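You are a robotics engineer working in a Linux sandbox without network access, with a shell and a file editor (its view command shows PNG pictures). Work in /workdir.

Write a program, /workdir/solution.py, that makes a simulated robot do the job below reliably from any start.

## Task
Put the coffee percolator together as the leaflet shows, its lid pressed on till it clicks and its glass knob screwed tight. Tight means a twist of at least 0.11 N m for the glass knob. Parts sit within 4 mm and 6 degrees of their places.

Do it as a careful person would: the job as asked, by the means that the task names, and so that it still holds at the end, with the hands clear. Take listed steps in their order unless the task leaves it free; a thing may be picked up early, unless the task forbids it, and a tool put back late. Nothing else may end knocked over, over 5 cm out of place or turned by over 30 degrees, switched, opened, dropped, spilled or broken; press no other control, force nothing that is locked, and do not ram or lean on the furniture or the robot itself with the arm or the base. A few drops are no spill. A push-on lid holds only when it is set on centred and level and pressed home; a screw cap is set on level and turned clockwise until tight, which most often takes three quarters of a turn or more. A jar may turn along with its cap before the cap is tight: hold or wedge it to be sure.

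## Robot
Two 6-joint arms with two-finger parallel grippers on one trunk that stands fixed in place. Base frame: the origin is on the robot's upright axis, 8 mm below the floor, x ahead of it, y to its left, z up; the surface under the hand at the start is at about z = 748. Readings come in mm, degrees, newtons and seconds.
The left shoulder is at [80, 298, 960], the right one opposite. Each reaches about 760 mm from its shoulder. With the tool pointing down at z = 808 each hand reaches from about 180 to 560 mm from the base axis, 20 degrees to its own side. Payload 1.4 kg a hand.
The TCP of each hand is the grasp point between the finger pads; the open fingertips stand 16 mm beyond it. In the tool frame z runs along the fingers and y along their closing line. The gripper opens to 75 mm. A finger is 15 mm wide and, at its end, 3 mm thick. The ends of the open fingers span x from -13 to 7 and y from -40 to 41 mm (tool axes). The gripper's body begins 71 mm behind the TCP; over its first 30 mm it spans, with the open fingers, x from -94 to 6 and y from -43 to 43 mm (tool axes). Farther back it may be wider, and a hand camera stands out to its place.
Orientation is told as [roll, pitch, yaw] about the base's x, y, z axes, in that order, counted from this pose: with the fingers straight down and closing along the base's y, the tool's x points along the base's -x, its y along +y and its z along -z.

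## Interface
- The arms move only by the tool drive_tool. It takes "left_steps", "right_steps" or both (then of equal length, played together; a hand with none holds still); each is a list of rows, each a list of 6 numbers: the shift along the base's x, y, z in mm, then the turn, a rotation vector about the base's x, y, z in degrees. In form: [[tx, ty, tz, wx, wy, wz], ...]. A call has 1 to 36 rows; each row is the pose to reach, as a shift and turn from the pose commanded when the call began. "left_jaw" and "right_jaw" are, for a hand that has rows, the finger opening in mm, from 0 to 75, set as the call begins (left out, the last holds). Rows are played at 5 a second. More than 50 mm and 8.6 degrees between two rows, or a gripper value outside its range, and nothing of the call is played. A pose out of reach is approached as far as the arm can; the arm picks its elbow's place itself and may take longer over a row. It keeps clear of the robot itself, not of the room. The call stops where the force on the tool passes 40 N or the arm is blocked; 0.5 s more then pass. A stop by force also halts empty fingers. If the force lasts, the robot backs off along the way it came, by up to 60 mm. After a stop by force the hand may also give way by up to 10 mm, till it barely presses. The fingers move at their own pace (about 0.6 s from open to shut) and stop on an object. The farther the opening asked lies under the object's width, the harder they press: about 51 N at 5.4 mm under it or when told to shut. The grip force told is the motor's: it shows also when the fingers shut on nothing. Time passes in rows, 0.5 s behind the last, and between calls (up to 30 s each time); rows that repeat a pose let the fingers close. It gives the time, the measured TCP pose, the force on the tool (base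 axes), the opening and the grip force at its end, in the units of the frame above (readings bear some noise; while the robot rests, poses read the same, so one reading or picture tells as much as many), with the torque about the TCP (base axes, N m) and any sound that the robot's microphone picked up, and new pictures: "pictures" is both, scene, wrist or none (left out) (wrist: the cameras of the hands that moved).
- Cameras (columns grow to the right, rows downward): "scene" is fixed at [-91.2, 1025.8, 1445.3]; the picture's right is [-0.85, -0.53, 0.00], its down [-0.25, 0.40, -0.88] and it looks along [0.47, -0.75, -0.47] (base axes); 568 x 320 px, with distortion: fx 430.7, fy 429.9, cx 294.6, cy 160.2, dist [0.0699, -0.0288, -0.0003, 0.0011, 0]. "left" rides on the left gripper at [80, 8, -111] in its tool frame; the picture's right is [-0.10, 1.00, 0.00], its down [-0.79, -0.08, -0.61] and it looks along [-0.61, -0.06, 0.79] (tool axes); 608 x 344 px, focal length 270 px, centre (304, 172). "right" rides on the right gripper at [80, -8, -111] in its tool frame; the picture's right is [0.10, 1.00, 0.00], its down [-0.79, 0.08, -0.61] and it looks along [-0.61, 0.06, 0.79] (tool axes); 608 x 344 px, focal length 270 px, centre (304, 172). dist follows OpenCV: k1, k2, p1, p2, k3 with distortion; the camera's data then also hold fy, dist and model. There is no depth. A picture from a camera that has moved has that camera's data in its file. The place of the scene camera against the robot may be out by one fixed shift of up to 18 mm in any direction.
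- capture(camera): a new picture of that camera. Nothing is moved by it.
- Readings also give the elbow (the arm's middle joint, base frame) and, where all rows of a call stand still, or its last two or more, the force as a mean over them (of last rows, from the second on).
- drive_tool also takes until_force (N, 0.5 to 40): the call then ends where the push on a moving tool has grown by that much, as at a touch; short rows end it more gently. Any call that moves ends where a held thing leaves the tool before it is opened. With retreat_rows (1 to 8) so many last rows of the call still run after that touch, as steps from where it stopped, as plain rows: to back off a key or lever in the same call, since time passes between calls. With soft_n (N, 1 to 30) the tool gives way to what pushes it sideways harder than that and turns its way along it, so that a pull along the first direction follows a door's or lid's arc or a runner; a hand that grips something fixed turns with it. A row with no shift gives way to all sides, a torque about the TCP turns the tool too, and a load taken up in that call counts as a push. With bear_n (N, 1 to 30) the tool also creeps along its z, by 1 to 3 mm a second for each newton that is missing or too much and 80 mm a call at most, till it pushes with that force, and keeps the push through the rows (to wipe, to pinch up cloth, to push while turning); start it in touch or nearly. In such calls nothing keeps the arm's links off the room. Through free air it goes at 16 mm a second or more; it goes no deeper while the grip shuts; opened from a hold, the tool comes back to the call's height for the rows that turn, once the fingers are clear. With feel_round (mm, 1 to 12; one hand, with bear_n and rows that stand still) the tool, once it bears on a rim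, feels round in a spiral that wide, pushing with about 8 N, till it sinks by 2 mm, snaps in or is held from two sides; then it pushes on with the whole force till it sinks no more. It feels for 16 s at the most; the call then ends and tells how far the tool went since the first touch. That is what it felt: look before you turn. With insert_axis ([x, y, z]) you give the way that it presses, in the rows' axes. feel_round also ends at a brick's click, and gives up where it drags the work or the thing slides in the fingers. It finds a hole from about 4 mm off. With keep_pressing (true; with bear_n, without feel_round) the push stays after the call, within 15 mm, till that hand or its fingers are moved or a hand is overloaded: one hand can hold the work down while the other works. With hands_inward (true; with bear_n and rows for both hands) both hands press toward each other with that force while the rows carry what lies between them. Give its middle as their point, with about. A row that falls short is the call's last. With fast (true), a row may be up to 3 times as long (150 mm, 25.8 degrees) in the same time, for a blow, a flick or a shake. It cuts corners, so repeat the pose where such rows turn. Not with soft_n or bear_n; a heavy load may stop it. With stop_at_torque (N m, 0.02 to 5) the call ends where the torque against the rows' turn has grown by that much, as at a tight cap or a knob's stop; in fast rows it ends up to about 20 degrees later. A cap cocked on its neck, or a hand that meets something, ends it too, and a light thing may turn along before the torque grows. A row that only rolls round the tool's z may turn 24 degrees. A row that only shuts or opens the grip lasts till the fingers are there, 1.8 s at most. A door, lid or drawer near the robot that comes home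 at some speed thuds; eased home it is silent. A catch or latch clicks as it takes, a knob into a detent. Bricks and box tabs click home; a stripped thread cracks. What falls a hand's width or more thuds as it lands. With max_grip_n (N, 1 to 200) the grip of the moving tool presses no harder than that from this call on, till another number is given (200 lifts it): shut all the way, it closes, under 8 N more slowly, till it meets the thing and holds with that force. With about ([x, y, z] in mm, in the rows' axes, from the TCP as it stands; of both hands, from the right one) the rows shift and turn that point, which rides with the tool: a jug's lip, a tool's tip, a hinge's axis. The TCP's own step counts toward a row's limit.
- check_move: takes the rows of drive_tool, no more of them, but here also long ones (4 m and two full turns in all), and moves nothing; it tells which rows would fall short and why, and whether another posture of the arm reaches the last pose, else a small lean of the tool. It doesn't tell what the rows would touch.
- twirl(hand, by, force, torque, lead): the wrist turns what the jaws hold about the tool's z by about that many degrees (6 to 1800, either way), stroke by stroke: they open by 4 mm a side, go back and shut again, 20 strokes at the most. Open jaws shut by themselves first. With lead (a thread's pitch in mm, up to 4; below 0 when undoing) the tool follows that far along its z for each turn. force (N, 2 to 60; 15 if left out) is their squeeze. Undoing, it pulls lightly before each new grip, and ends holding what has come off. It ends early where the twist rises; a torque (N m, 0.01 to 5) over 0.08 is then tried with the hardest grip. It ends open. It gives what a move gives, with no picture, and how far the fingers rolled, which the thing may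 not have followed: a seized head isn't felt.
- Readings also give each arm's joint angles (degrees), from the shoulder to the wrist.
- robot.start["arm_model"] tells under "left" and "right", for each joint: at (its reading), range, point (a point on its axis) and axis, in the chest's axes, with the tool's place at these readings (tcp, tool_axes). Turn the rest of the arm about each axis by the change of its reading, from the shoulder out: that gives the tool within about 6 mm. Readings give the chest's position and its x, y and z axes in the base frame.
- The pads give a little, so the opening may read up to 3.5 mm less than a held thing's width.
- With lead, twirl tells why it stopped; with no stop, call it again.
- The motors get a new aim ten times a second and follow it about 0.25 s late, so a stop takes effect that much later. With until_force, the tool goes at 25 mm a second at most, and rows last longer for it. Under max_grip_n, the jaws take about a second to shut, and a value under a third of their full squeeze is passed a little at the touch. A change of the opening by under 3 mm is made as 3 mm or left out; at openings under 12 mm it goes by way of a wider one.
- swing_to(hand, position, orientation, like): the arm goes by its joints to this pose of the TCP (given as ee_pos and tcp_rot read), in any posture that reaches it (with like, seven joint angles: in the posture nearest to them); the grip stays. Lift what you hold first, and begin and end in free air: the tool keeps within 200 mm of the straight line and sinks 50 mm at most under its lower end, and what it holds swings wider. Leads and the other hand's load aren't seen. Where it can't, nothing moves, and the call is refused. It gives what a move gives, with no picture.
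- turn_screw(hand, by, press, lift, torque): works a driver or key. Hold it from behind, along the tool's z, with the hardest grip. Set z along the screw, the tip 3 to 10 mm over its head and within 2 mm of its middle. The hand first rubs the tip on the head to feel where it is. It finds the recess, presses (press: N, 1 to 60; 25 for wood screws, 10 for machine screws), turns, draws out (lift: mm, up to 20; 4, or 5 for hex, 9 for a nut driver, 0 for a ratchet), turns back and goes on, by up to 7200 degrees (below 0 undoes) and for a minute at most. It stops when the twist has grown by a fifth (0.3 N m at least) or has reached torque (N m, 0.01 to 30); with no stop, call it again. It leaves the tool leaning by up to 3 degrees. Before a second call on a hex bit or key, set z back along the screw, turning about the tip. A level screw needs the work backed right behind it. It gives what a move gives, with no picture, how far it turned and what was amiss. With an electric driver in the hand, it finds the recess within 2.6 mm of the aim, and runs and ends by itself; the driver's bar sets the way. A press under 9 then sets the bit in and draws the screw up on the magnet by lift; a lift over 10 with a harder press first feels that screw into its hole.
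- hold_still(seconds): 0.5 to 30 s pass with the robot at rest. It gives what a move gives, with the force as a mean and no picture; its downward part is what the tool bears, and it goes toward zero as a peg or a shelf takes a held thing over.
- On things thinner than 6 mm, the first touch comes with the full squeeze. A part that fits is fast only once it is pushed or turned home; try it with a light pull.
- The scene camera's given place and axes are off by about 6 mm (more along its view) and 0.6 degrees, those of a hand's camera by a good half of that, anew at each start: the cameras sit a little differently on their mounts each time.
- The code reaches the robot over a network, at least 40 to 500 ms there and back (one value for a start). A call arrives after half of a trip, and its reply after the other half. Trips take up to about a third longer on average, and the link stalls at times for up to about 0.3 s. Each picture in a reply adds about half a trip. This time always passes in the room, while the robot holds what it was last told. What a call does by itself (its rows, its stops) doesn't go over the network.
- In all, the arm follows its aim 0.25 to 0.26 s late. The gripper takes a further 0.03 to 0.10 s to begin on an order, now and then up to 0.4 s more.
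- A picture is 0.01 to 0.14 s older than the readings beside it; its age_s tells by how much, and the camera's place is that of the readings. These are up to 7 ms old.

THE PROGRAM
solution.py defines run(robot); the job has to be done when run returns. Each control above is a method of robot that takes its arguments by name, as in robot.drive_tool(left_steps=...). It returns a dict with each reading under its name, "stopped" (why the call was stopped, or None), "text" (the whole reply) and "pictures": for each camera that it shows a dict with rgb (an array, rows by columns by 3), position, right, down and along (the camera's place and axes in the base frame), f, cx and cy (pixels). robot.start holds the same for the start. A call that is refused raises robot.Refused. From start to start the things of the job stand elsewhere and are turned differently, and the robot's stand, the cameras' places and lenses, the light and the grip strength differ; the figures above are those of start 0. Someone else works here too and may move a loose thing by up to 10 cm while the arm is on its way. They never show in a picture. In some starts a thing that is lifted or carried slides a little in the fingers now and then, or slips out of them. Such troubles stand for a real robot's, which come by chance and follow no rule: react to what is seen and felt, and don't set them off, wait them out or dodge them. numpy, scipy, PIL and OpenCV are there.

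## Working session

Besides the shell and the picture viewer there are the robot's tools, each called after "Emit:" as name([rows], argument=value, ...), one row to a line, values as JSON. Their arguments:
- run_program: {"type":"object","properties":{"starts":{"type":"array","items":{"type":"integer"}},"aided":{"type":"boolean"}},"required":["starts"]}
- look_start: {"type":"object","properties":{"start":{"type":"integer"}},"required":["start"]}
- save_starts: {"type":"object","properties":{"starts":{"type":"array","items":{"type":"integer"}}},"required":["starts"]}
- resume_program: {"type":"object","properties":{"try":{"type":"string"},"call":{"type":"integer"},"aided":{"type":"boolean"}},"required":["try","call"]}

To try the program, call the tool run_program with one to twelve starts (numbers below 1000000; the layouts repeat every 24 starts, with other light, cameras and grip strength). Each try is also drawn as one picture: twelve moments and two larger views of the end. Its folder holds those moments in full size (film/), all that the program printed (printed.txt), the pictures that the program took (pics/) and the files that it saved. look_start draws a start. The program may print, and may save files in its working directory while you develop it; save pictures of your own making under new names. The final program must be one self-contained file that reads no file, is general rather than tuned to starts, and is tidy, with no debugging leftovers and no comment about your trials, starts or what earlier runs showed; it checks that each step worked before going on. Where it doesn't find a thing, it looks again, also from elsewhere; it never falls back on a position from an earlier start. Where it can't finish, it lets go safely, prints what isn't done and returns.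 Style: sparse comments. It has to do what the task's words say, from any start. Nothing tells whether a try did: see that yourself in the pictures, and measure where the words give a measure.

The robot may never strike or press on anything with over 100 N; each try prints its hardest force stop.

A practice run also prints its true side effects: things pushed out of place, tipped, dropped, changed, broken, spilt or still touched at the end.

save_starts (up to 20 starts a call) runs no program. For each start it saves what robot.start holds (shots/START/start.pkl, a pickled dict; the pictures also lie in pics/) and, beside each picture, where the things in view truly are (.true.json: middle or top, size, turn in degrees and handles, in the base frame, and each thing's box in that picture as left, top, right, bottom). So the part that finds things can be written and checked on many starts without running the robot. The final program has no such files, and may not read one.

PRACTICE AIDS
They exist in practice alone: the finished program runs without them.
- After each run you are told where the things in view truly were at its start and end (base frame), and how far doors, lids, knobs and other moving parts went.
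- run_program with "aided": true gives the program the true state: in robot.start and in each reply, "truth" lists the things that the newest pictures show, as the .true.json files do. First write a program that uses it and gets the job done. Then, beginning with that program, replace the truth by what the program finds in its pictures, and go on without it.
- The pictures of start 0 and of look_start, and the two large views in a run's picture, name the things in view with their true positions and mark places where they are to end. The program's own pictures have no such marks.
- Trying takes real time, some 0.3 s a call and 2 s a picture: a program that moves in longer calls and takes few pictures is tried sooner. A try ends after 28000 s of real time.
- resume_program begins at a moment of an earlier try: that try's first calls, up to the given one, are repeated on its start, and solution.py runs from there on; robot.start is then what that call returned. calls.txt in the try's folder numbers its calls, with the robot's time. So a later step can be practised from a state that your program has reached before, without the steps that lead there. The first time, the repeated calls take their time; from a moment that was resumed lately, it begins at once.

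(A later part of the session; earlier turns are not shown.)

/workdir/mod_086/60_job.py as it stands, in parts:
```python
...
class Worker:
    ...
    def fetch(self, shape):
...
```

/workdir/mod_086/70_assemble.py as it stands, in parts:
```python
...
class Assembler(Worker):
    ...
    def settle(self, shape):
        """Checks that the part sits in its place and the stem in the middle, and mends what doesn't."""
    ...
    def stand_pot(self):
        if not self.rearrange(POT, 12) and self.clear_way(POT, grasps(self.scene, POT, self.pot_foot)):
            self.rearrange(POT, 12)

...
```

```bash
cd /workdir && cat mod/50_plan.py; cat runs/086_start555/printed.txt | tail -30; ls runs | tail -20
```

```text
# ---------------------------------------------------------------- planning

FINGERTIP, PAD = np.array([6.8, 0, 15.5]), np.array([1, 0, 8])
BACK = pose((0, 0, -55))
PITCHES = np.r_[15:45:3, 45:54:1.5, 54:60:0.75, 60:90:3]
STEM_TIP, TUBE_TOP, NECK_TOP = 161.0, 129.0, 180.0
RELAY_COST = 45
ARMS_APART = 55


@dataclass
class Handling:
    """How a part is gripped: across its middle, or by a wall at some radius.

    Meets, let_go and sits are heights of its foot above the pot's.
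    """
    grips: tuple
    width: float
    force: float
    steepest: float
    meets: float
    let_go: float
    sits: float
    wall: float = 0
    fallen_grips: tuple = ()


HANDLING = {
    POT: Handling((128, 133, 138), 16, 200, 0, 0, 0, 0, wall=54),
    STEM: Handling((128,), 12, 40, 54, 150, 4, 4, fallen_grips=(128, 95, 35)),
    SPRING: Handling((9, 12), 15, 15, 50, STEM_TIP, 122, 70, fallen_grips=(10,)),
    BASKET: Handling((18, 26), 15, 40, 50, STEM_TIP, 118, 90),
    FILTER: Handling((13, 22), 22, 30, 45, STEM_TIP, 108, 93),
    PLATE: Handling((5, 7), 22, 40, 50, STEM_TIP, 137, 130),
    LID: Handling((22, 27), 26, 40, 36, 150, 142, 142),
    RING: Handling((4,), 6, 15, 36, NECK_TOP, 176, 162, wall=17.2, fallen_grips=(4,)),
    KNOB: Handling((3.5, 8), 41, 25, 36, NECK_TOP, 178, 170.1, fallen_grips=(7,)),
}


def filled(pieces):
    points = np.vstack([(piece[:, None] * s + piece * (1 - s)).reshape(-1, 3) for piece in pieces for s in (0.17, 0.33, 0.5)])
    return thinned(np.vstack([*pieces, points]))


def thinned(points):
    return points[np.unique(np.round(points / 14), axis=0, return_index=True)[1]]


@lru_cache
def hand_points(opening):
    return filled([*hand_pieces(opening), *CAMERA_PIECES, grid((-80, -8), (-36, 36), (-275, -200))])


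def forearm_points(arm, X):
    elbow, wrist = (frame[:3, 3] for frame in chain(arm.side, solve_joints(arm.side, X)[0])[2:4])
    aside = 30 * direction(bearing(wrist - elbow) + 90)
    return np.vstack([np.linspace(elbow, wrist, 10) - 35 * UP + side * aside for side in (-1, 0, 1)])


def strain(arm, X):
    """A cost for poses near or past the arm's limits."""
    errors = arm.errors.reshape(7, 6)
    q = solve_joints(arm.side, shifted(X, -errors[0, :3]))[0] - (errors[:6, 3:] * JOINT_AXES).sum(1)
    stretch = solve_joints(arm.side, X)[1] - np.clip(direction(q[..., 0]) @ errors[0, :3], -8, 3)
    camera = (X @ arm.mount)[..., :3, 3] - errors[0, :3]
    past = np.max([np.maximum(JOINT_LOW - q, q - JOINT_HIGH).max(-1) * 4, stretch - FULL_STRETCH, 200 - stretch,
                   np.minimum(TRUNK_FRONT - camera[..., 0], TRUNK_TOP - camera[..., 2])], 0)
    return np.maximum(past + 24, 0) ** 2 / 40 + IMPOSSIBLE * (past > 0)


def grasp_pose(place, heading, pitch):
    X = tool_pose((0, 0, 0), heading, pitch)
    return shifted(X, place - apply(X, FINGERTIP) - 1.5 * ramp(pitch, 50, 27) * direction(heading))


def within_reach(arm, X, pivot=FINGERTIP, most=3, spare=0):
    """Leans the tool a little about the pivot if the elbow would otherwise not have this many degrees to spare."""
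    leaning = (X @ pose(pivot, (0, -lean, 0)) @ pose(-pivot) for lean in np.arange(0, most + 0.1, 0.5))
    return next((Y for Y in leaning if (q := arm.joints_for(Y)) is not None and q[2] > JOINT_LOW[2] + spare), X)


def stages(poses):
    return [between(A, B, s) for A, B in zip(poses, poses[1:]) for s in np.linspace(0, 1, 2 + int(distance(A, B) / 25))[1:]]


def sweep(points, *poses):
    return np.vstack([apply(X, points) for X in stages(poses)])


def space_taken(arm, points, *poses):
    return thinned(np.vstack([part for X in (poses[0], *stages(poses)) for part in (apply(X, points), forearm_points(arm, X))]))


def way_up(arm, X, points, posts, level):
    """The cost and end of the best straight way from X to where the hand and its load are above this level."""
    rise = level - apply(X, points)[:, 2].min()
    if rise <= 0:
        return 0, X
    inward = bearing(arm.root - X[:3, 3])
    options = []
    for back, aside in [(0, 0), *product((25, 60, 100, 160), (0, -50, 50))]:
        end = shifted(X, rise * UP + back * direction(inward + aside))
        cost = 3 * strain(arm, end) + back / 50
        if cost < IMPOSSIBLE:
            cost += nearness(gap_to(sweep(points, X, end), posts))
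        options.append((cost, end))
        if cost < 4:
            break
    return min(options, key=first)


def route(scene, arm, start, goal, points, heights=(), but=()):
    """The cost and poses of a way that leads over everything, or at one of the given heights if that is clear."""
    posts = scene.posts(but)
    options = []
    for level in (*np.add(scene.table, heights), max(posts[1:, 3].max(initial=0), scene.table + 160) + 30):
        (up, A), (down, B) = (way_up(arm, X, points, posts, level) for X in (start, goal))
        across = sweep(points, A, B)
        sway = 4 + 8 * norm(A[2, :3] - B[2, :3])
        cost = up + down + nearness(gap_to(across, posts) - sway) + scene.strangeness(across) + (level - scene.table) / 30
        cost += strain(arm, between(A, B, 0.5)) + IMPOSSIBLE * (across[:, 2].min() < scene.table + 10)
        options.append((cost, [X for X in (A, B) if X is not start and X is not goal] + [goal]))
    return min(options, key=first)


def work_costs(arm, shape, pot_foot):
    """For each pitch, the cost of putting the part into a pot that stands there."""
    handling = HANDLING[shape]
    X = pose(pot_foot + handling.grips[0] * UP, (0, 0, bearing(pot_foot - arm.root))) @ UPRIGHT_GRASPS
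    costs = sum(strain(arm, shifted(X, height * UP)) for height in (handling.let_go, max(handling.meets, STEM_TIP) + 32))
    return costs + IMPOSSIBLE * (PITCHES > handling.steepest)


UPRIGHT_GRASPS = np.array([grasp_pose(np.zeros(3), 0, pitch) for pitch in PITCHES])


@dataclass(eq=False)
class Grasp:
    arm: Arm
    X: np.ndarray
    pitch: int
    height: float
    cost: float
    points: np.ndarray
    jaw: float
    pull: np.ndarray = None


@lru_cache
def approach_points(shape):
    return thinned(np.vstack([hand_points(HANDLING[shape].width + 22) - (0, 0, back) for back in (0, 22, 44, 66)]))


def grounding(scene, X):
    gap = apply(X, np.vstack([CAMERA_PIECES[0], HAND_PIECES[0], FINGER_PIECES[2]]))[:, 2].min() - scene.table
    return max(10 - gap, 0) ** 2 / 4 + IMPOSSIBLE * (gap < 1)


def grasp_at(scene, shape, arm, X, pitch, height, cost):
    points = np.vstack([apply(X, approach_points(shape)), forearm_points(arm, X)])
    cost += grounding(scene, X) + scene.strangeness(points)
    low = points[points[:, 2] < max(scene.table + 230, X[2, 3])]
    return Grasp(arm, X, pitch, height, cost, low, HANDLING[shape].width + 22)


def fallen_poses(scene, thing, height, end):
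    """Costs and poses for gripping a lying part, heading to its top (end 0) or foot (180) and leaning away from its foot."""
    handling, axis = HANDLING[thing.shape], thing.X[:3, 2]
    fingers = np.vstack(hand_pieces(handling.width + 22)[:2]) + (0, 0, 3)
    skews = (0, -25, 25) if thing.shape is SPRING else (0,)
    for side, aside, roll, pitch in product({-handling.wall, handling.wall}, skews, span(90, 15), range(-38, 60, 6)):
        X = pose(apply(thing.X, height * UP), roll * axis) @ tool_pose((0, 0, 0), bearing(axis) + end + aside, pitch)
        X = X @ pose((0, side, 0) - PAD)
        slope, too_low = abs(X[2, 1]), max(scene.table + 2 - apply(X, fingers)[:, 2].min(), 0)
        if slope < 0.55 and too_low < 5:
            yield abs(aside) / 3 + 20 * slope + too_low + (58 - pitch if end else pitch + 38), shifted(X, too_low * UP)


def fallen_grasps(scene, thing, arm, height, end):
    options = []
    for cost, X in fallen_poses(scene, thing, height, end):
        cost += 2 * strain(arm, np.array([X, X @ BACK])).max()
        if cost < IMPOSSIBLE:
            grasp = grasp_at(scene, thing.shape, arm, X, 0, height, cost)
            if thing.shape is STEM:
                grasp.cost += nearness(hands_gap(grasp.points, apply(thing.X, STEM.hull[STEM.hull[:, 2] < 10])) - 3)
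            line_of_sight = apply(X, np.linspace(arm.mount[:3, 3], PAD, 10)[:-3])
            options.append(replace(grasp, points=np.vstack([grasp.points, line_of_sight])))
    return sorted(options, key=lambda grasp: grasp.cost)


def far_grasps(scene, shape, foot):
    """Rolled on its side the hand reaches farther, and its shut fingertips can pull a part nearer by the hole."""
    options, height = [], shape.height + 2
    for arm, aside, roll, pitch in product(scene.arms, span(24, 12), (-60, 60, -80, 80), range(44, 78, 2)):
        out = direction(bearing(foot - arm.root))
        X = tool_pose((0, 0, 0), bearing(out) + aside, pitch) @ pose(turn=roll * UP)
        X = shifted(X, foot + height * UP + 3 * out - apply(X, FINGERTIP))
        if (cost := 2 * strain(arm, X) + 2 * pitch + abs(aside) / 3) < IMPOSSIBLE:
            grasp = grasp_at(scene, shape, arm, X, -1, height, cost)
            options.append(replace(grasp, points=np.vstack([grasp.points, grasp.points - 55 * out]), jaw=0, pull=-55 * out))
    return options


def grasps(scene, shape, foot):
    """All ways to get at a part that stands there, cheapest first."""
    handling = HANDLING[shape]
    options = []
    for arm, aside, height, side in product(scene.arms, span(60, 12), handling.grips, {-handling.wall, handling.wall}):
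        heading = bearing(foot - arm.root) + aside
        poses = pose(foot + height * UP + side * direction(heading + 90), (0, 0, heading)) @ UPRIGHT_GRASPS
        costs = (abs(PITCHES - (40 if shape in (POT, STEM) else 24)) / 6) ** 1.5 + (aside / 25) ** 2
        costs += 2 * np.maximum(strain(arm, poses), strain(arm, poses @ BACK))
        costs += 3 * (height - handling.grips[0]) + max(-arm.side * foot[1], 0) / 30
        if shape is POT:
            wall_spanned = (POT_HEIGHT - height) * np.tan(PITCHES * RAD)
            costs += IMPOSSIBLE * ((wall_spanned > 33) | (abs(np.cos((heading - scene.handle) * RAD)) < 0.55))
        options += [grasp_at(scene, shape, arm, poses[k], k, height, costs[k]) for k in np.flatnonzero(costs < IMPOSSIBLE)]
    if shape not in (POT, STEM, SPRING, KNOB) and all(grasp.cost > 2 * RELAY_COST for grasp in options):
        options = far_grasps(scene, shape, foot) or options
    return sorted((grasp for grasp in options if grasp.cost < IMPOSSIBLE), key=lambda grasp: grasp.cost)


def best_grasp(options, shape, posts, pot_foot=None):
    """The cheapest grasp among the posts, and its cost. Given the pot's place, it must also serve to put the part in."""
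    best, work = (IMPOSSIBLE, None), {}
    for grasp in options:
        cost = grasp.cost
        if cost >= best[0]:
            break
        if pot_foot is not None:
            if grasp.arm not in work:
                work[grasp.arm] = work_costs(grasp.arm, shape, pot_foot)
            cost += work[grasp.arm][grasp.pitch]
        if cost < best[0]:
            best = min(best, (cost + nearness(gap_to(grasp.points, posts)), grasp), key=first)
    return best


class Outlook:
    """Rates how hard the rest of the job would be with one thing standing elsewhere."""

    def __init__(self, scene, moved):
        self.scene, self.moved = scene, moved
        self.parts = [shape for shape in PARTS if shape in scene.things or shape is moved]
        self.options, self.posts = {}, {}
        for i, shape in enumerate(self.parts):
            self.posts[shape] = scene.posts([moved, *self.parts[:i + 1]])
            if shape is not moved:
                options = grasps(scene, shape, scene.things[shape].foot)
                for grasp in options:
                    grasp.cost += min(nearness(gap_to(grasp.points, self.posts[shape])), 2 * RELAY_COST)
                self.options[shape] = sorted(options, key=lambda grasp: grasp.cost)

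    def reach_cost(self, places):
        near, far = np.sort([norm((places - arm.root)[..., :2], axis=-1) for arm in self.scene.arms], 0)
        cost = np.maximum(abs(near - 420) - 50, 0) ** 2 / 300
        return cost + np.maximum(far - 540, 0) ** 2 / (600 if self.moved is POT else 6000)

    def cost(self, foot, turn=0):
        own = self.scene.posts_of(self.moved, foot, turn)
        pot_foot = foot if self.moved is POT else self.scene.things[POT].foot
        total = self.reach_cost(foot)
        for shape in self.parts:
            if shape is self.moved:
                return total + best_grasp(grasps(self.scene, shape, foot), shape, self.posts[shape], pot_foot)[0]
            effort = best_grasp(self.options[shape], shape, own, pot_foot)[0]
            if effort > RELAY_COST:
                effort = min(effort, RELAY_COST + best_grasp(self.options[shape], shape, own)[0], 300)
            total += effort
        return total

    def free_places(self, arm, count):
        places, posts = self.scene.places(10), self.scene.posts([self.moved])
        places = places[norm((places - arm.root)[:, :2], axis=1) < 670]
        gap = (norm(places[:, None, :2] - posts[:, :2], axis=2) - posts[:, 2]).min(1) - self.moved.radius
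        room = self.scene.room_at(places) - self.moved.radius
        costs = self.reach_cost(places) + np.maximum(70 - gap, 0) ** 2 / 100 + np.maximum(45 - room, 0) ** 2 / 60
        return peaks(places, (gap > 14) * (room > 8) / (1 + costs), count, 25 if self.moved is POT else 50)


def stand_for(outlook, start, hold):
    """The best place to set down a held thing: its cost, the poses that lead to just above it, and the turn."""
    scene, shape, arm, Z = outlook.scene, hold.shape, hold.arm, hold.Z
    held = start @ Z
    body = np.vstack([shape.hull, apply(pose(turn=(0, 0, scene.handle - bearing(held[:3, 0]))), np.vstack([HANDLE, SPOUT]))])
    points = np.vstack([hand_points(HANDLING[shape].width + 22), apply(Z, body if shape is POT else shape.hull)])
    posts, options = scene.posts([shape]), []
    for foot in outlook.free_places(arm, 40 if shape is POT else 12):
        later = None
        for cost, aside, lean in hold.stances():
            heading = bearing(foot - arm.root) + aside
            down, turn = pose(foot, (0, 0, heading)) @ shape.leaning(lean) @ inv(Z), heading - bearing(held[:3, 0])
            X = shifted(down, 14 * UP)
            near = np.vstack([apply(down, points), apply(down @ BACK, hand_points(50))])
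            cost += strain(arm, np.array([X, down @ BACK])).max() + grounding(scene, down)
            cost += nearness(gap_to(near, posts)) + scene.strangeness(near)
            if cost < IMPOSSIBLE:
                later = outlook.cost(foot, turn) if later is None or shape is POT else later
                options.append((cost + later + norm(foot - held[:3, 3]) / 60, X, turn))
    best = (3 * IMPOSSIBLE, None, 0)
    for cost, X, turn in sorted(options, key=first)[:40]:
        if cost < best[0]:
            way, poses = route(scene, arm, start, X, points, (14, 60), [shape])
            best = min(best, (cost + way, poses, turn), key=first)
    return best


def looking_at(arm, target, heading, pitch, away):
    X = tool_pose((0, 0, 0), heading, pitch)
    return shifted(X, target - apply(X @ arm.mount, away * unit(np.array([0, -0.12, 1]))))


def hands_gap(points, others):
    return cKDTree(others).query(points, distance_upper_bound=200)[0].min()


def lookout(scene, arm, target, busy, heading_of_other, best_pitch):
    """A pose from which this arm sees the target well and from the side, clear of the other arm's points."""
    points, posts = hand_points(75), scene.posts()
    options = []
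    for aside, pitch, away in product(span(45, 15), (20, 30, 40), (250, 280, 320, 370, 430)):
        heading = bearing(target - arm.root) + aside
        X = looking_at(arm, target, heading, pitch, away)
        cost = strain(arm, X) + away / 20 + abs(pitch - best_pitch) / 3 + abs(aside) / 20
        cost += 20 * np.cos((heading - heading_of_other) * RAD) ** 2
        if cost < min(options, key=first, default=[IMPOSSIBLE])[0]:
            cost += nearness(gap_to(apply(X, points), posts) - 12)
            cost += nearness(hands_gap(space_taken(arm, points, X), busy) - ARMS_APART + 10)
        options.append((cost, X))
    return min(options, key=first)[1]


Setback: the pot is not where it was
Setback: the lid is out of reach
Setback: the lid is out of reach
Setback: the lid is out of reach
Setback: the lid is out of reach
Setback: the lid is out of reach
Not fitted: lid, seal ring, knob
080_start550
080_start551
081_start541
081_start546
082_start528
083_start534
084_start534
085_start528
086_start552
086_start553
086_start554
086_start555
086_start556
086_start557
086_start558
086_start559
086_start560
086_start561
086_start562
086_start563
```

```bash
cd /workdir && cat mod/10_shapes.py
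```

```text
# ---------------------------------------------------------------- the parts

BLUE, GOLD, RED, GREY, WIRE, TABLE = range(8, 14)
POT_HEIGHT = 150.0


@dataclass(eq=False)
class Shape:
    """A solid of revolution. Rims, walls, faces and brows (rims seen only in outline) index its (r, z) profile.

    Rests are the tilts in which it can come to lie, the first one on its side.
    """
    name: str
    profile: np.ndarray
    rims: tuple
    walls: tuple
    faces: tuple
    colour: int
    brows: tuple = ()
    rough: float = 0.05
    rests: tuple = ()

    def __post_init__(self):
        self.profile = np.array(self.profile, float)
        self.radius, self.height = self.profile.max(0)

    def hides(self, points, eye):
        length = norm(eye - points, axis=1, keepdims=True)
        ray = (eye - points) / length
        r, z = self.profile.T
        dr, dz = (np.roll(self.profile, -1, 0) - self.profile).T
        dz = np.where(abs(dz) < 1e-3, 1e-3, dz)
        r0, r1 = r + dr / dz * (points[:, 2:] - z), dr / dz * ray[:, 2:]
        a = (ray[:, :2] ** 2).sum(1, keepdims=True) - r1 * r1
        b = (points[:, :2] * ray[:, :2]).sum(1, keepdims=True) - r0 * r1
        c = (points[:, :2] ** 2).sum(1, keepdims=True) - r0 * r0
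        disc = b * b - a * c
        hidden = np.zeros(len(points), bool)
        for sign in (-1, 1):
            t = (-b + sign * np.sqrt(np.maximum(disc, 0))) / (a + 1e-12)
            s = (points[:, 2:] + t * ray[:, 2:] - z) / dz
            hidden |= ((disc > 0) & (t > 0.5) & (t < length) & (s >= 0) & (s <= 1)).any(1)
        return hidden

    def edges(self, eye, step):
        """Points and tangents of the edges that are seen from the eye."""
        points, tangents = [], []
        for i in self.rims + self.brows:
            r, z = self.profile[i]
            n = int(np.clip(2 * np.pi * r / step, 8, 160))
            angle = bearing(eye) + (np.arange(n) + 0.5) * 360 / n
            if i in self.brows:
                slopes = np.diff(self.profile[i - 1:i + 2], axis=0)
                facing = [dz * (direction(angle) @ eye - r) > dr * (eye[2] - z) for dr, dz in slopes]
                angle = angle[facing[0] != facing[1]]
            points.append(r * direction(angle) + z * UP)
            tangents.append(direction(angle + 90))
        away = norm(eye[:2]) + 1e-6
        for i in self.walls:
            (r, z), (dr, dz) = self.profile[i], self.profile[i + 1] - self.profile[i]
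            cosine = (r + dr / dz * (eye[2] - z)) / away
            if abs(cosine) < 1:
                n = int(np.clip(np.hypot(dr, dz) * away / norm(eye) / step, 1, 40))
                s = (np.arange(n)[:, None] + 0.5) / n
                for sign in (-1, 1):
                    out = direction(bearing(eye) + sign * np.arccos(cosine) / RAD)
                    points.append((r + s * dr) * out + (z + s * dz) * UP)
                    tangents.append(np.tile(unit(dr * out + dz * UP), (n, 1)))
        points, tangents = np.vstack(points), np.vstack(tangents)
        seen = ~self.hides(points, eye)
        return points[seen], tangents[seen]

    @cached_property
    def skin(self):
        spots = [self.profile[i] * (1 - s) + self.profile[i + 1] * s for i in self.faces for s in (0.3, 0.7)]
        return np.vstack([r * direction(np.arange(0, 360, 30) + 15 * k) + z * UP for k, (r, z) in enumerate(spots)])

    @cached_property
    def hull(self):
        return np.vstack([r * direction(np.arange(0, 360, 20)) + z * UP for r, z in self.profile])

    def leaning(self, lean):
        """Its pose on a table when it leans that far along x, with its middle over the origin."""
        X = pose((-self.height / 2 * np.sin(lean * RAD), 0, 0), (0, lean, 0))
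        return shifted(X, -min(apply(X, self.hull)[:, 2].min(), 0) * UP)

    @lru_cache(maxsize=4000)
    def pattern(self, away, above):
        """Edges, coloured spots and surrounding table as seen from a camera at (away, 0, above)."""
        eye = np.array([away, 0.0, above])
        around = (self.radius + 8) * direction(np.arange(0, 360, 24))
        step = np.clip(self.radius / 5, 2, 10)
        return *self.edges(eye, step), self.skin[~self.hides(self.skin, eye)], around[~self.hides(around, eye)]


POT = Shape("pot", [(0, 0), (55, 0), (55, 146.7), (56, 146.7), (56, 150), (52.4, 150), (52.4, 90), (52.4, 3), (0, 3)],
            (1, 3, 4, 5), (1,), (1, 5), BLUE)
STEM = Shape("stem", [(0, 0), (34, 1), (22, 8), (3.9, 12), (3.9, 63), (7.2, 63), (7.2, 66), (3.9, 66), (3.9, 154.5),
                      (2, 157), (0, 157)], (1, 5, 6, 9), (3, 7, 8), (1, 2), GREY, rests=(101,))
SPRING = Shape("spring", [(5.1, 1.3), (6.6, 1.3), (6.6, 18.7), (5.1, 18.7)], (1, 2), (1,), (1, 2), WIRE, rough=0.2, rests=(90,))
BASKET = Shape("basket", [(4.5, 0), (44.5, 0), (44.5, 40), (43.1, 40), (43.1, 2), (7.3, 2), (7.3, 39.5), (4.5, 39.5)],
               (1, 2, 3, 6, 7), (1, 5), (3, 4), GREY)
FILTER = Shape("filter", [(8, 0), (38, 0), (38, 30.3), (39.5, 30.3), (39.5, 33), (36.5, 33), (36.5, 2), (10.8, 2),
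                          (10.8, 33), (8, 33)], (1, 3, 4, 5, 7, 8), (1, 7), (1, 5, 6), GOLD)
PLATE = Shape("plate", [(4.3, 0), (45.3, 0), (45.3, 3), (10.7, 3), (10.7, 14), (4.3, 14)], (1, 2, 3, 4, 5), (3,), (2,), GREY)
LID = Shape("lid", [(51.5, 0), (51.5, 8), (56.3, 8), (56.3, 10.2), (22, 20.5), (13, 20.5), (13, 36), (11, 38),
                    (8.7, 38.2), (8.7, 18)], (0, 3, 7, 8), (5,), (3,), BLUE)
CLOSED_POT = Shape("pot", [*POT.profile[:5], *(LID.profile[2:] + (0, 142)), (0, 160)], (1, 3, 6, 10, 11), (1, 8), (1, 6), BLUE)
RING = Shape("seal ring", [(14.1, 0), (20.3, 0), (20.3, 8), (14.1, 8)], (0, 1, 2, 3), (1,), (1, 2), RED, rests=(90,))
KNOB = Shape("knob", [(14.2, 0), (20.4, 0.5), (20.5, 13.3), (19.6, 14), (19.4, 22.5), (16.5, 27.5), (9, 30.5), (0, 31), (0, 0)],
             (0, 1, 2), (1, 3, 4, 5), (3, 4, 5), GREY, (4, 5, 6), rests=(92, 108, 128, 147, 175))
PARTS = (STEM, SPRING, BASKET, FILTER, PLATE, LID, RING, KNOB)


@dataclass(eq=False)
class Thing:
    """A part at a pose, with the pose expected of it and how far it may lie from that."""
    shape: Shape
    X: np.ndarray
    slack: tuple = (60, 60, 0.2, 0.1, 0.1, 1)
    on_table: bool = True
    pivot: float = 0.0

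    def __post_init__(self):
        self.expected = self.X.copy()

    @property
    def spread(self):
        return carry(pose(self.pivot * UP), np.eye(4)) * self.slack

    @property
    def foot(self):
        return self.X[:3, 3]

    @property
    def middle(self):
        return apply(self.X, self.shape.height / 2 * UP)

    @property
    def fallen(self):
        return tilt(self.X) > 45

    @property
    def top(self):
        return apply(self.X, self.shape.height * UP)
```

```bash
cd /workdir && python3 - <<'E'
from dev.ed import sub
sub('70', """                self.settle(self.done[-1])
            hold = self.fetch(shape)""", """                self.settle(self.done[-1])
            elif again:
                self.stand_pot()
            hold = self.fetch(shape)""")
E
cat mod/40_scene.py; ls shots | wc -l; ls shots/9 shots/9/pics shots/1125/pics; ls shots/515 | head
```

```text
# ---------------------------------------------------------------- the table and what is on it

AREA_LOW, AREA_HIGH = np.array([140, -620]), np.array([940, 620])
CELL = 5
HANDLE = np.array([(70, 0, 119), (85, 0, 119), (100, 0, 105), (100, 0, 90), (100, 0, 75), (100, 0, 60), (85, 0, 42), (70, 0, 42)])
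SPOUT = np.array([(-62, 0, 130), (-68, 0, 136), (-60, 5, 136), (-60, -5, 136)])
POSTS = {POT: [(0, 60, 152), (75, 13, 128), (97, 13, 128), (-66, 17, 143)], STEM: [(0, 34, 10), (0, 12, 160)],
         LID: [(0, 57, 15), (0, 35, 22), (0, 13, 39)], PLATE: [(0, 46, 3), (0, 11, 15)]}
IMPOSSIBLE = 1000


class Scene:
    def __init__(self, arms):
        self.arms = arms
        self.table = 742.0
        self.things = {}
        self.sightings = []
        self.handle = 0.0
        self.crown_top = POT_HEIGHT
        self.bare = np.zeros((AREA_HIGH - AREA_LOW) // CELL, bool)
        self.room = np.zeros(self.bare.shape)

    def others(self, shape):
        return [thing for thing in self.things.values() if thing.shape is not shape]

    def places(self, step):
        return grid(*(np.arange(low, high, step) for low, high in zip(AREA_LOW, AREA_HIGH)), [self.table])

    def refine(self, doubts=(20, 20)):
        for doubt in doubts:
            self.table = adjust(self.sightings, self.table, self.arms, doubt=doubt)

    def spot_alone(self, view, shape):
        """Finds a coloured part in a single view whose place is only roughly known."""
        places = likely_places([view], shape, self.places(5))
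        for place in peaks(places, likeness([view], shape, places), 1, 0):
            ray = place + shape.height / 2 * UP - view.X[:3, 3]
            places = place + grid(span(12, 2), span(12, 2), span(0.12, 0.03)) @ np.array([(1, 0, 0), (0, 1, 0), ray])
            scores = likeness([view], shape, places)
            thing = Thing(shape, pose(places[scores.argmax()]), (30, 30, 20, 3, 3, 1), False)
            found = fit([view], [thing], self.table, sigmas=(4, 3, 2, 2, 1.5, 1, 0.8), slack=0.01)
            if scores.max() > 0.2 and quality(found, thing) > 0.5 and found[0].share > 0.6:
                return found
        return []

    def calibrate(self, views):
        """Finds the arms' errors from the coloured parts, seen from several places."""
        self.sightings = []
        for shape in (POT, LID, FILTER, RING):
            found = [s for view in views for s in self.spot_alone(view, shape)]
            groups = [[s for s in found if norm(s.thing.foot - lead.thing.foot) < 50] for lead in found]
            group = max(groups, key=len, default=[])
            if len(group) > 1:
                thing = Thing(shape, pose(np.mean([s.thing.foot for s in group], 0)))
                for s in group:
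                    s.thing = thing
                self.sightings += group
        self.refine((1e5, 1e3, 100, 20, 20))
        for view in views:
            view.update()

    def search(self, views, shape, places):
        """The best match of a shape standing at one of the places: its score, the thing and its sightings."""
        others = self.others(shape)
        for other in others:
            if other.on_table:
                places = places[norm((places - other.foot)[:, :2], axis=1) > shape.radius + other.shape.radius - 8]
        places = likely_places(views, shape, places)
        best = (0, None)
        for place in peaks(places, likeness(views, shape, places, others), 3, 15):
            close = place + grid(span(3, 1), span(3, 1), [0])
            scores = likeness(views, shape, close, others)
            if scores.max() > best[0]:
                best = scores.max(), close[scores.argmax()]
        if best[1] is None:
            return 0, None, []
        thing = Thing(shape, pose(best[1]))
        return best[0], thing, fit(views, [thing], self.table, others, (2, 1.5, 1, 0.8), slack=1.0)

    def find(self, views, shape):
        """Looks for a standing part all over the table, and notes where it is."""
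        score, thing, found = self.search(views, shape, self.places(3))
        say('  find', shape.name, score, thing and thing.foot, thing and quality(found, thing))  # DEV
        if score <= (0.1 if shape is SPRING else 0.22):
            return []
        self.things[shape] = thing
        return found

    def find_fallen(self, views, shape, to_beat):
        """Looks for a lying part where something is new or like it, and notes it if its edges fit better than this."""
        others = [replace(other, shape=CLOSED_POT) if other.shape is POT else other for other in self.others(shape)]
        places = self.places(CELL)
        middles = places + Thing(shape, shape.leaning(shape.rests[0])).middle
        new, seen = np.zeros((2, len(places)))
        for view in views:
            watched = view.without(others) & (self.room_at(view.on_plane(self.table)) > 2 * CELL)
            at = view.index(view.pixels(middles))
            new += watched[at] * np.sqrt(cv2.blur(np.float32(watched & (view.layers[TABLE] < 80)), (15, 15))[at])
            seen += watched[at]
        slack = (3, 8, 5 + shape.height / 6, 15, 0.5 + len(shape.rests), 1)
        alike = self.search(views, shape, self.places(3))[1]
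        for place in peaks(places, new / (seen + 2), 3, 50) + ([alike.foot] if alike else []):
            near = [view for view in views if view.clear[view.index(view.pixels(place))]]
            things = [Thing(shape, pose(place, turn * UP) @ shape.leaning(lean), slack, False, shape.height / 2)
                      for lean in shape.rests for turn in range(0, 360, 30)]
            for k in np.argsort([seek(near, thing, others) for thing in things if near])[-3:]:
                match = quality(fit(near, [things[k]], self.table, others, slack=0.01), things[k])
                say('  fallen?', shape.name, match, to_beat, things[k].middle.round(), round(bearing(things[k].X[:3, 2])))  # DEV
                if match > to_beat:
                    self.things[shape], to_beat = things[k], match

    def learn(self, sightings, views):
        self.sightings += [s for s in sightings if s.quality > 0.5 and s.thing.shape not in (SPRING, KNOB)]
        self.refine()
        for view in views:
            view.update()

    def find_handle(self, views):
        angles = np.arange(0, 360, 3)
        pot = self.things[POT]
        spots = np.array([apply(pose(pot.foot, (0, 0, angle)), np.vstack([HANDLE, SPOUT])) for angle in angles])
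        scores = np.zeros(len(angles))
        for view in views:
            at = view.index(view.pixels(spots))
            blue = view.layers[BLUE][at] / 127 - view.layers[TABLE][at] / 127 - 0.3
            scores += (blue * view.without(self.things.values())[at]).sum(1)
        self.handle = angles[scores.argmax()]

    def map_table(self, views):
        """Notes where bare table was seen or a part stands, and how far each place is from anything else."""
        places = self.places(CELL)
        bare = self.bare.ravel()
        for view in views:
            at = view.index(view.pixels(places))
            steep = unit(view.X[:3, 3] - places)[:, 2] > 0.5
            bare |= view.clear[at] & steep & (view.layers[TABLE][at] > 80)
        for thing in self.things.values():
            bare |= norm((places - thing.foot)[:, :2], axis=1) < thing.shape.radius + 9
        closed = cv2.morphologyEx(self.bare.astype("u1"), cv2.MORPH_CLOSE, np.ones((3, 3), "u1"))
        self.room = cv2.distanceTransform(np.pad(closed, 1), cv2.DIST_L2, 5)[1:-1, 1:-1] * CELL

    def room_at(self, points):
        cells = np.clip(np.round((points[..., :2] - AREA_LOW) / CELL).astype(int), 0, np.array(self.room.shape) - 1)
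        return self.room[cells[..., 0], cells[..., 1]]

    def posts_of(self, shape, foot, turn=0):
        """A part as upright cylinders: x, y, radius and top."""
        own = POSTS.get(shape, [(0, shape.radius, shape.height + 2)]) + [(0, 25, self.crown_top)] * (shape is POT)
        return np.array([(*(foot + away * direction(self.handle + turn))[:2], r, self.table + z) for away, r, z in own])

    def posts(self, but=()):
        things = [thing for shape, thing in self.things.items() if shape not in but]
        standing = [self.posts_of(thing.shape, thing.foot) for thing in things if not thing.fallen]
        lying = [(x, y, thing.shape.radius + 2, 2 * z - self.table)
                 for thing in things if thing.fallen for x, y, z in (thing.foot, thing.middle, thing.top)]
        return np.vstack([(0, 0, 90, 1500), *standing, *lying])

    def strangeness(self, points):
        """A cost for points that are low over places which are not bare."""
        return 4 * np.sqrt(((points[:, 2] < self.table + 55) & (self.room_at(points) == 0)).sum())


def gap_to(points, posts):
    aside = np.hypot(points[:, :1] - posts[:, 0], points[:, 1:2] - posts[:, 1]) - posts[:, 2]
    return np.maximum(aside, points[:, 2:] - posts[:, 3]).min()


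def nearness(gap):
    return max(14 - gap, 0) ** 2 / 2 + IMPOSSIBLE * (gap < 3)


198
shots/1125/pics:
000_left.json
000_left.png
000_left.true.json
000_right.json
000_right.png
000_right.true.json
000_scene.json
000_scene.png
000_scene.true.json

shots/9:
pics
start.pkl

shots/9/pics:
000_left.json
000_left.png
000_left.true.json
000_right.json
000_right.png
000_right.true.json
000_scene.json
000_scene.png
000_scene.true.json
pics
start.pkl
```

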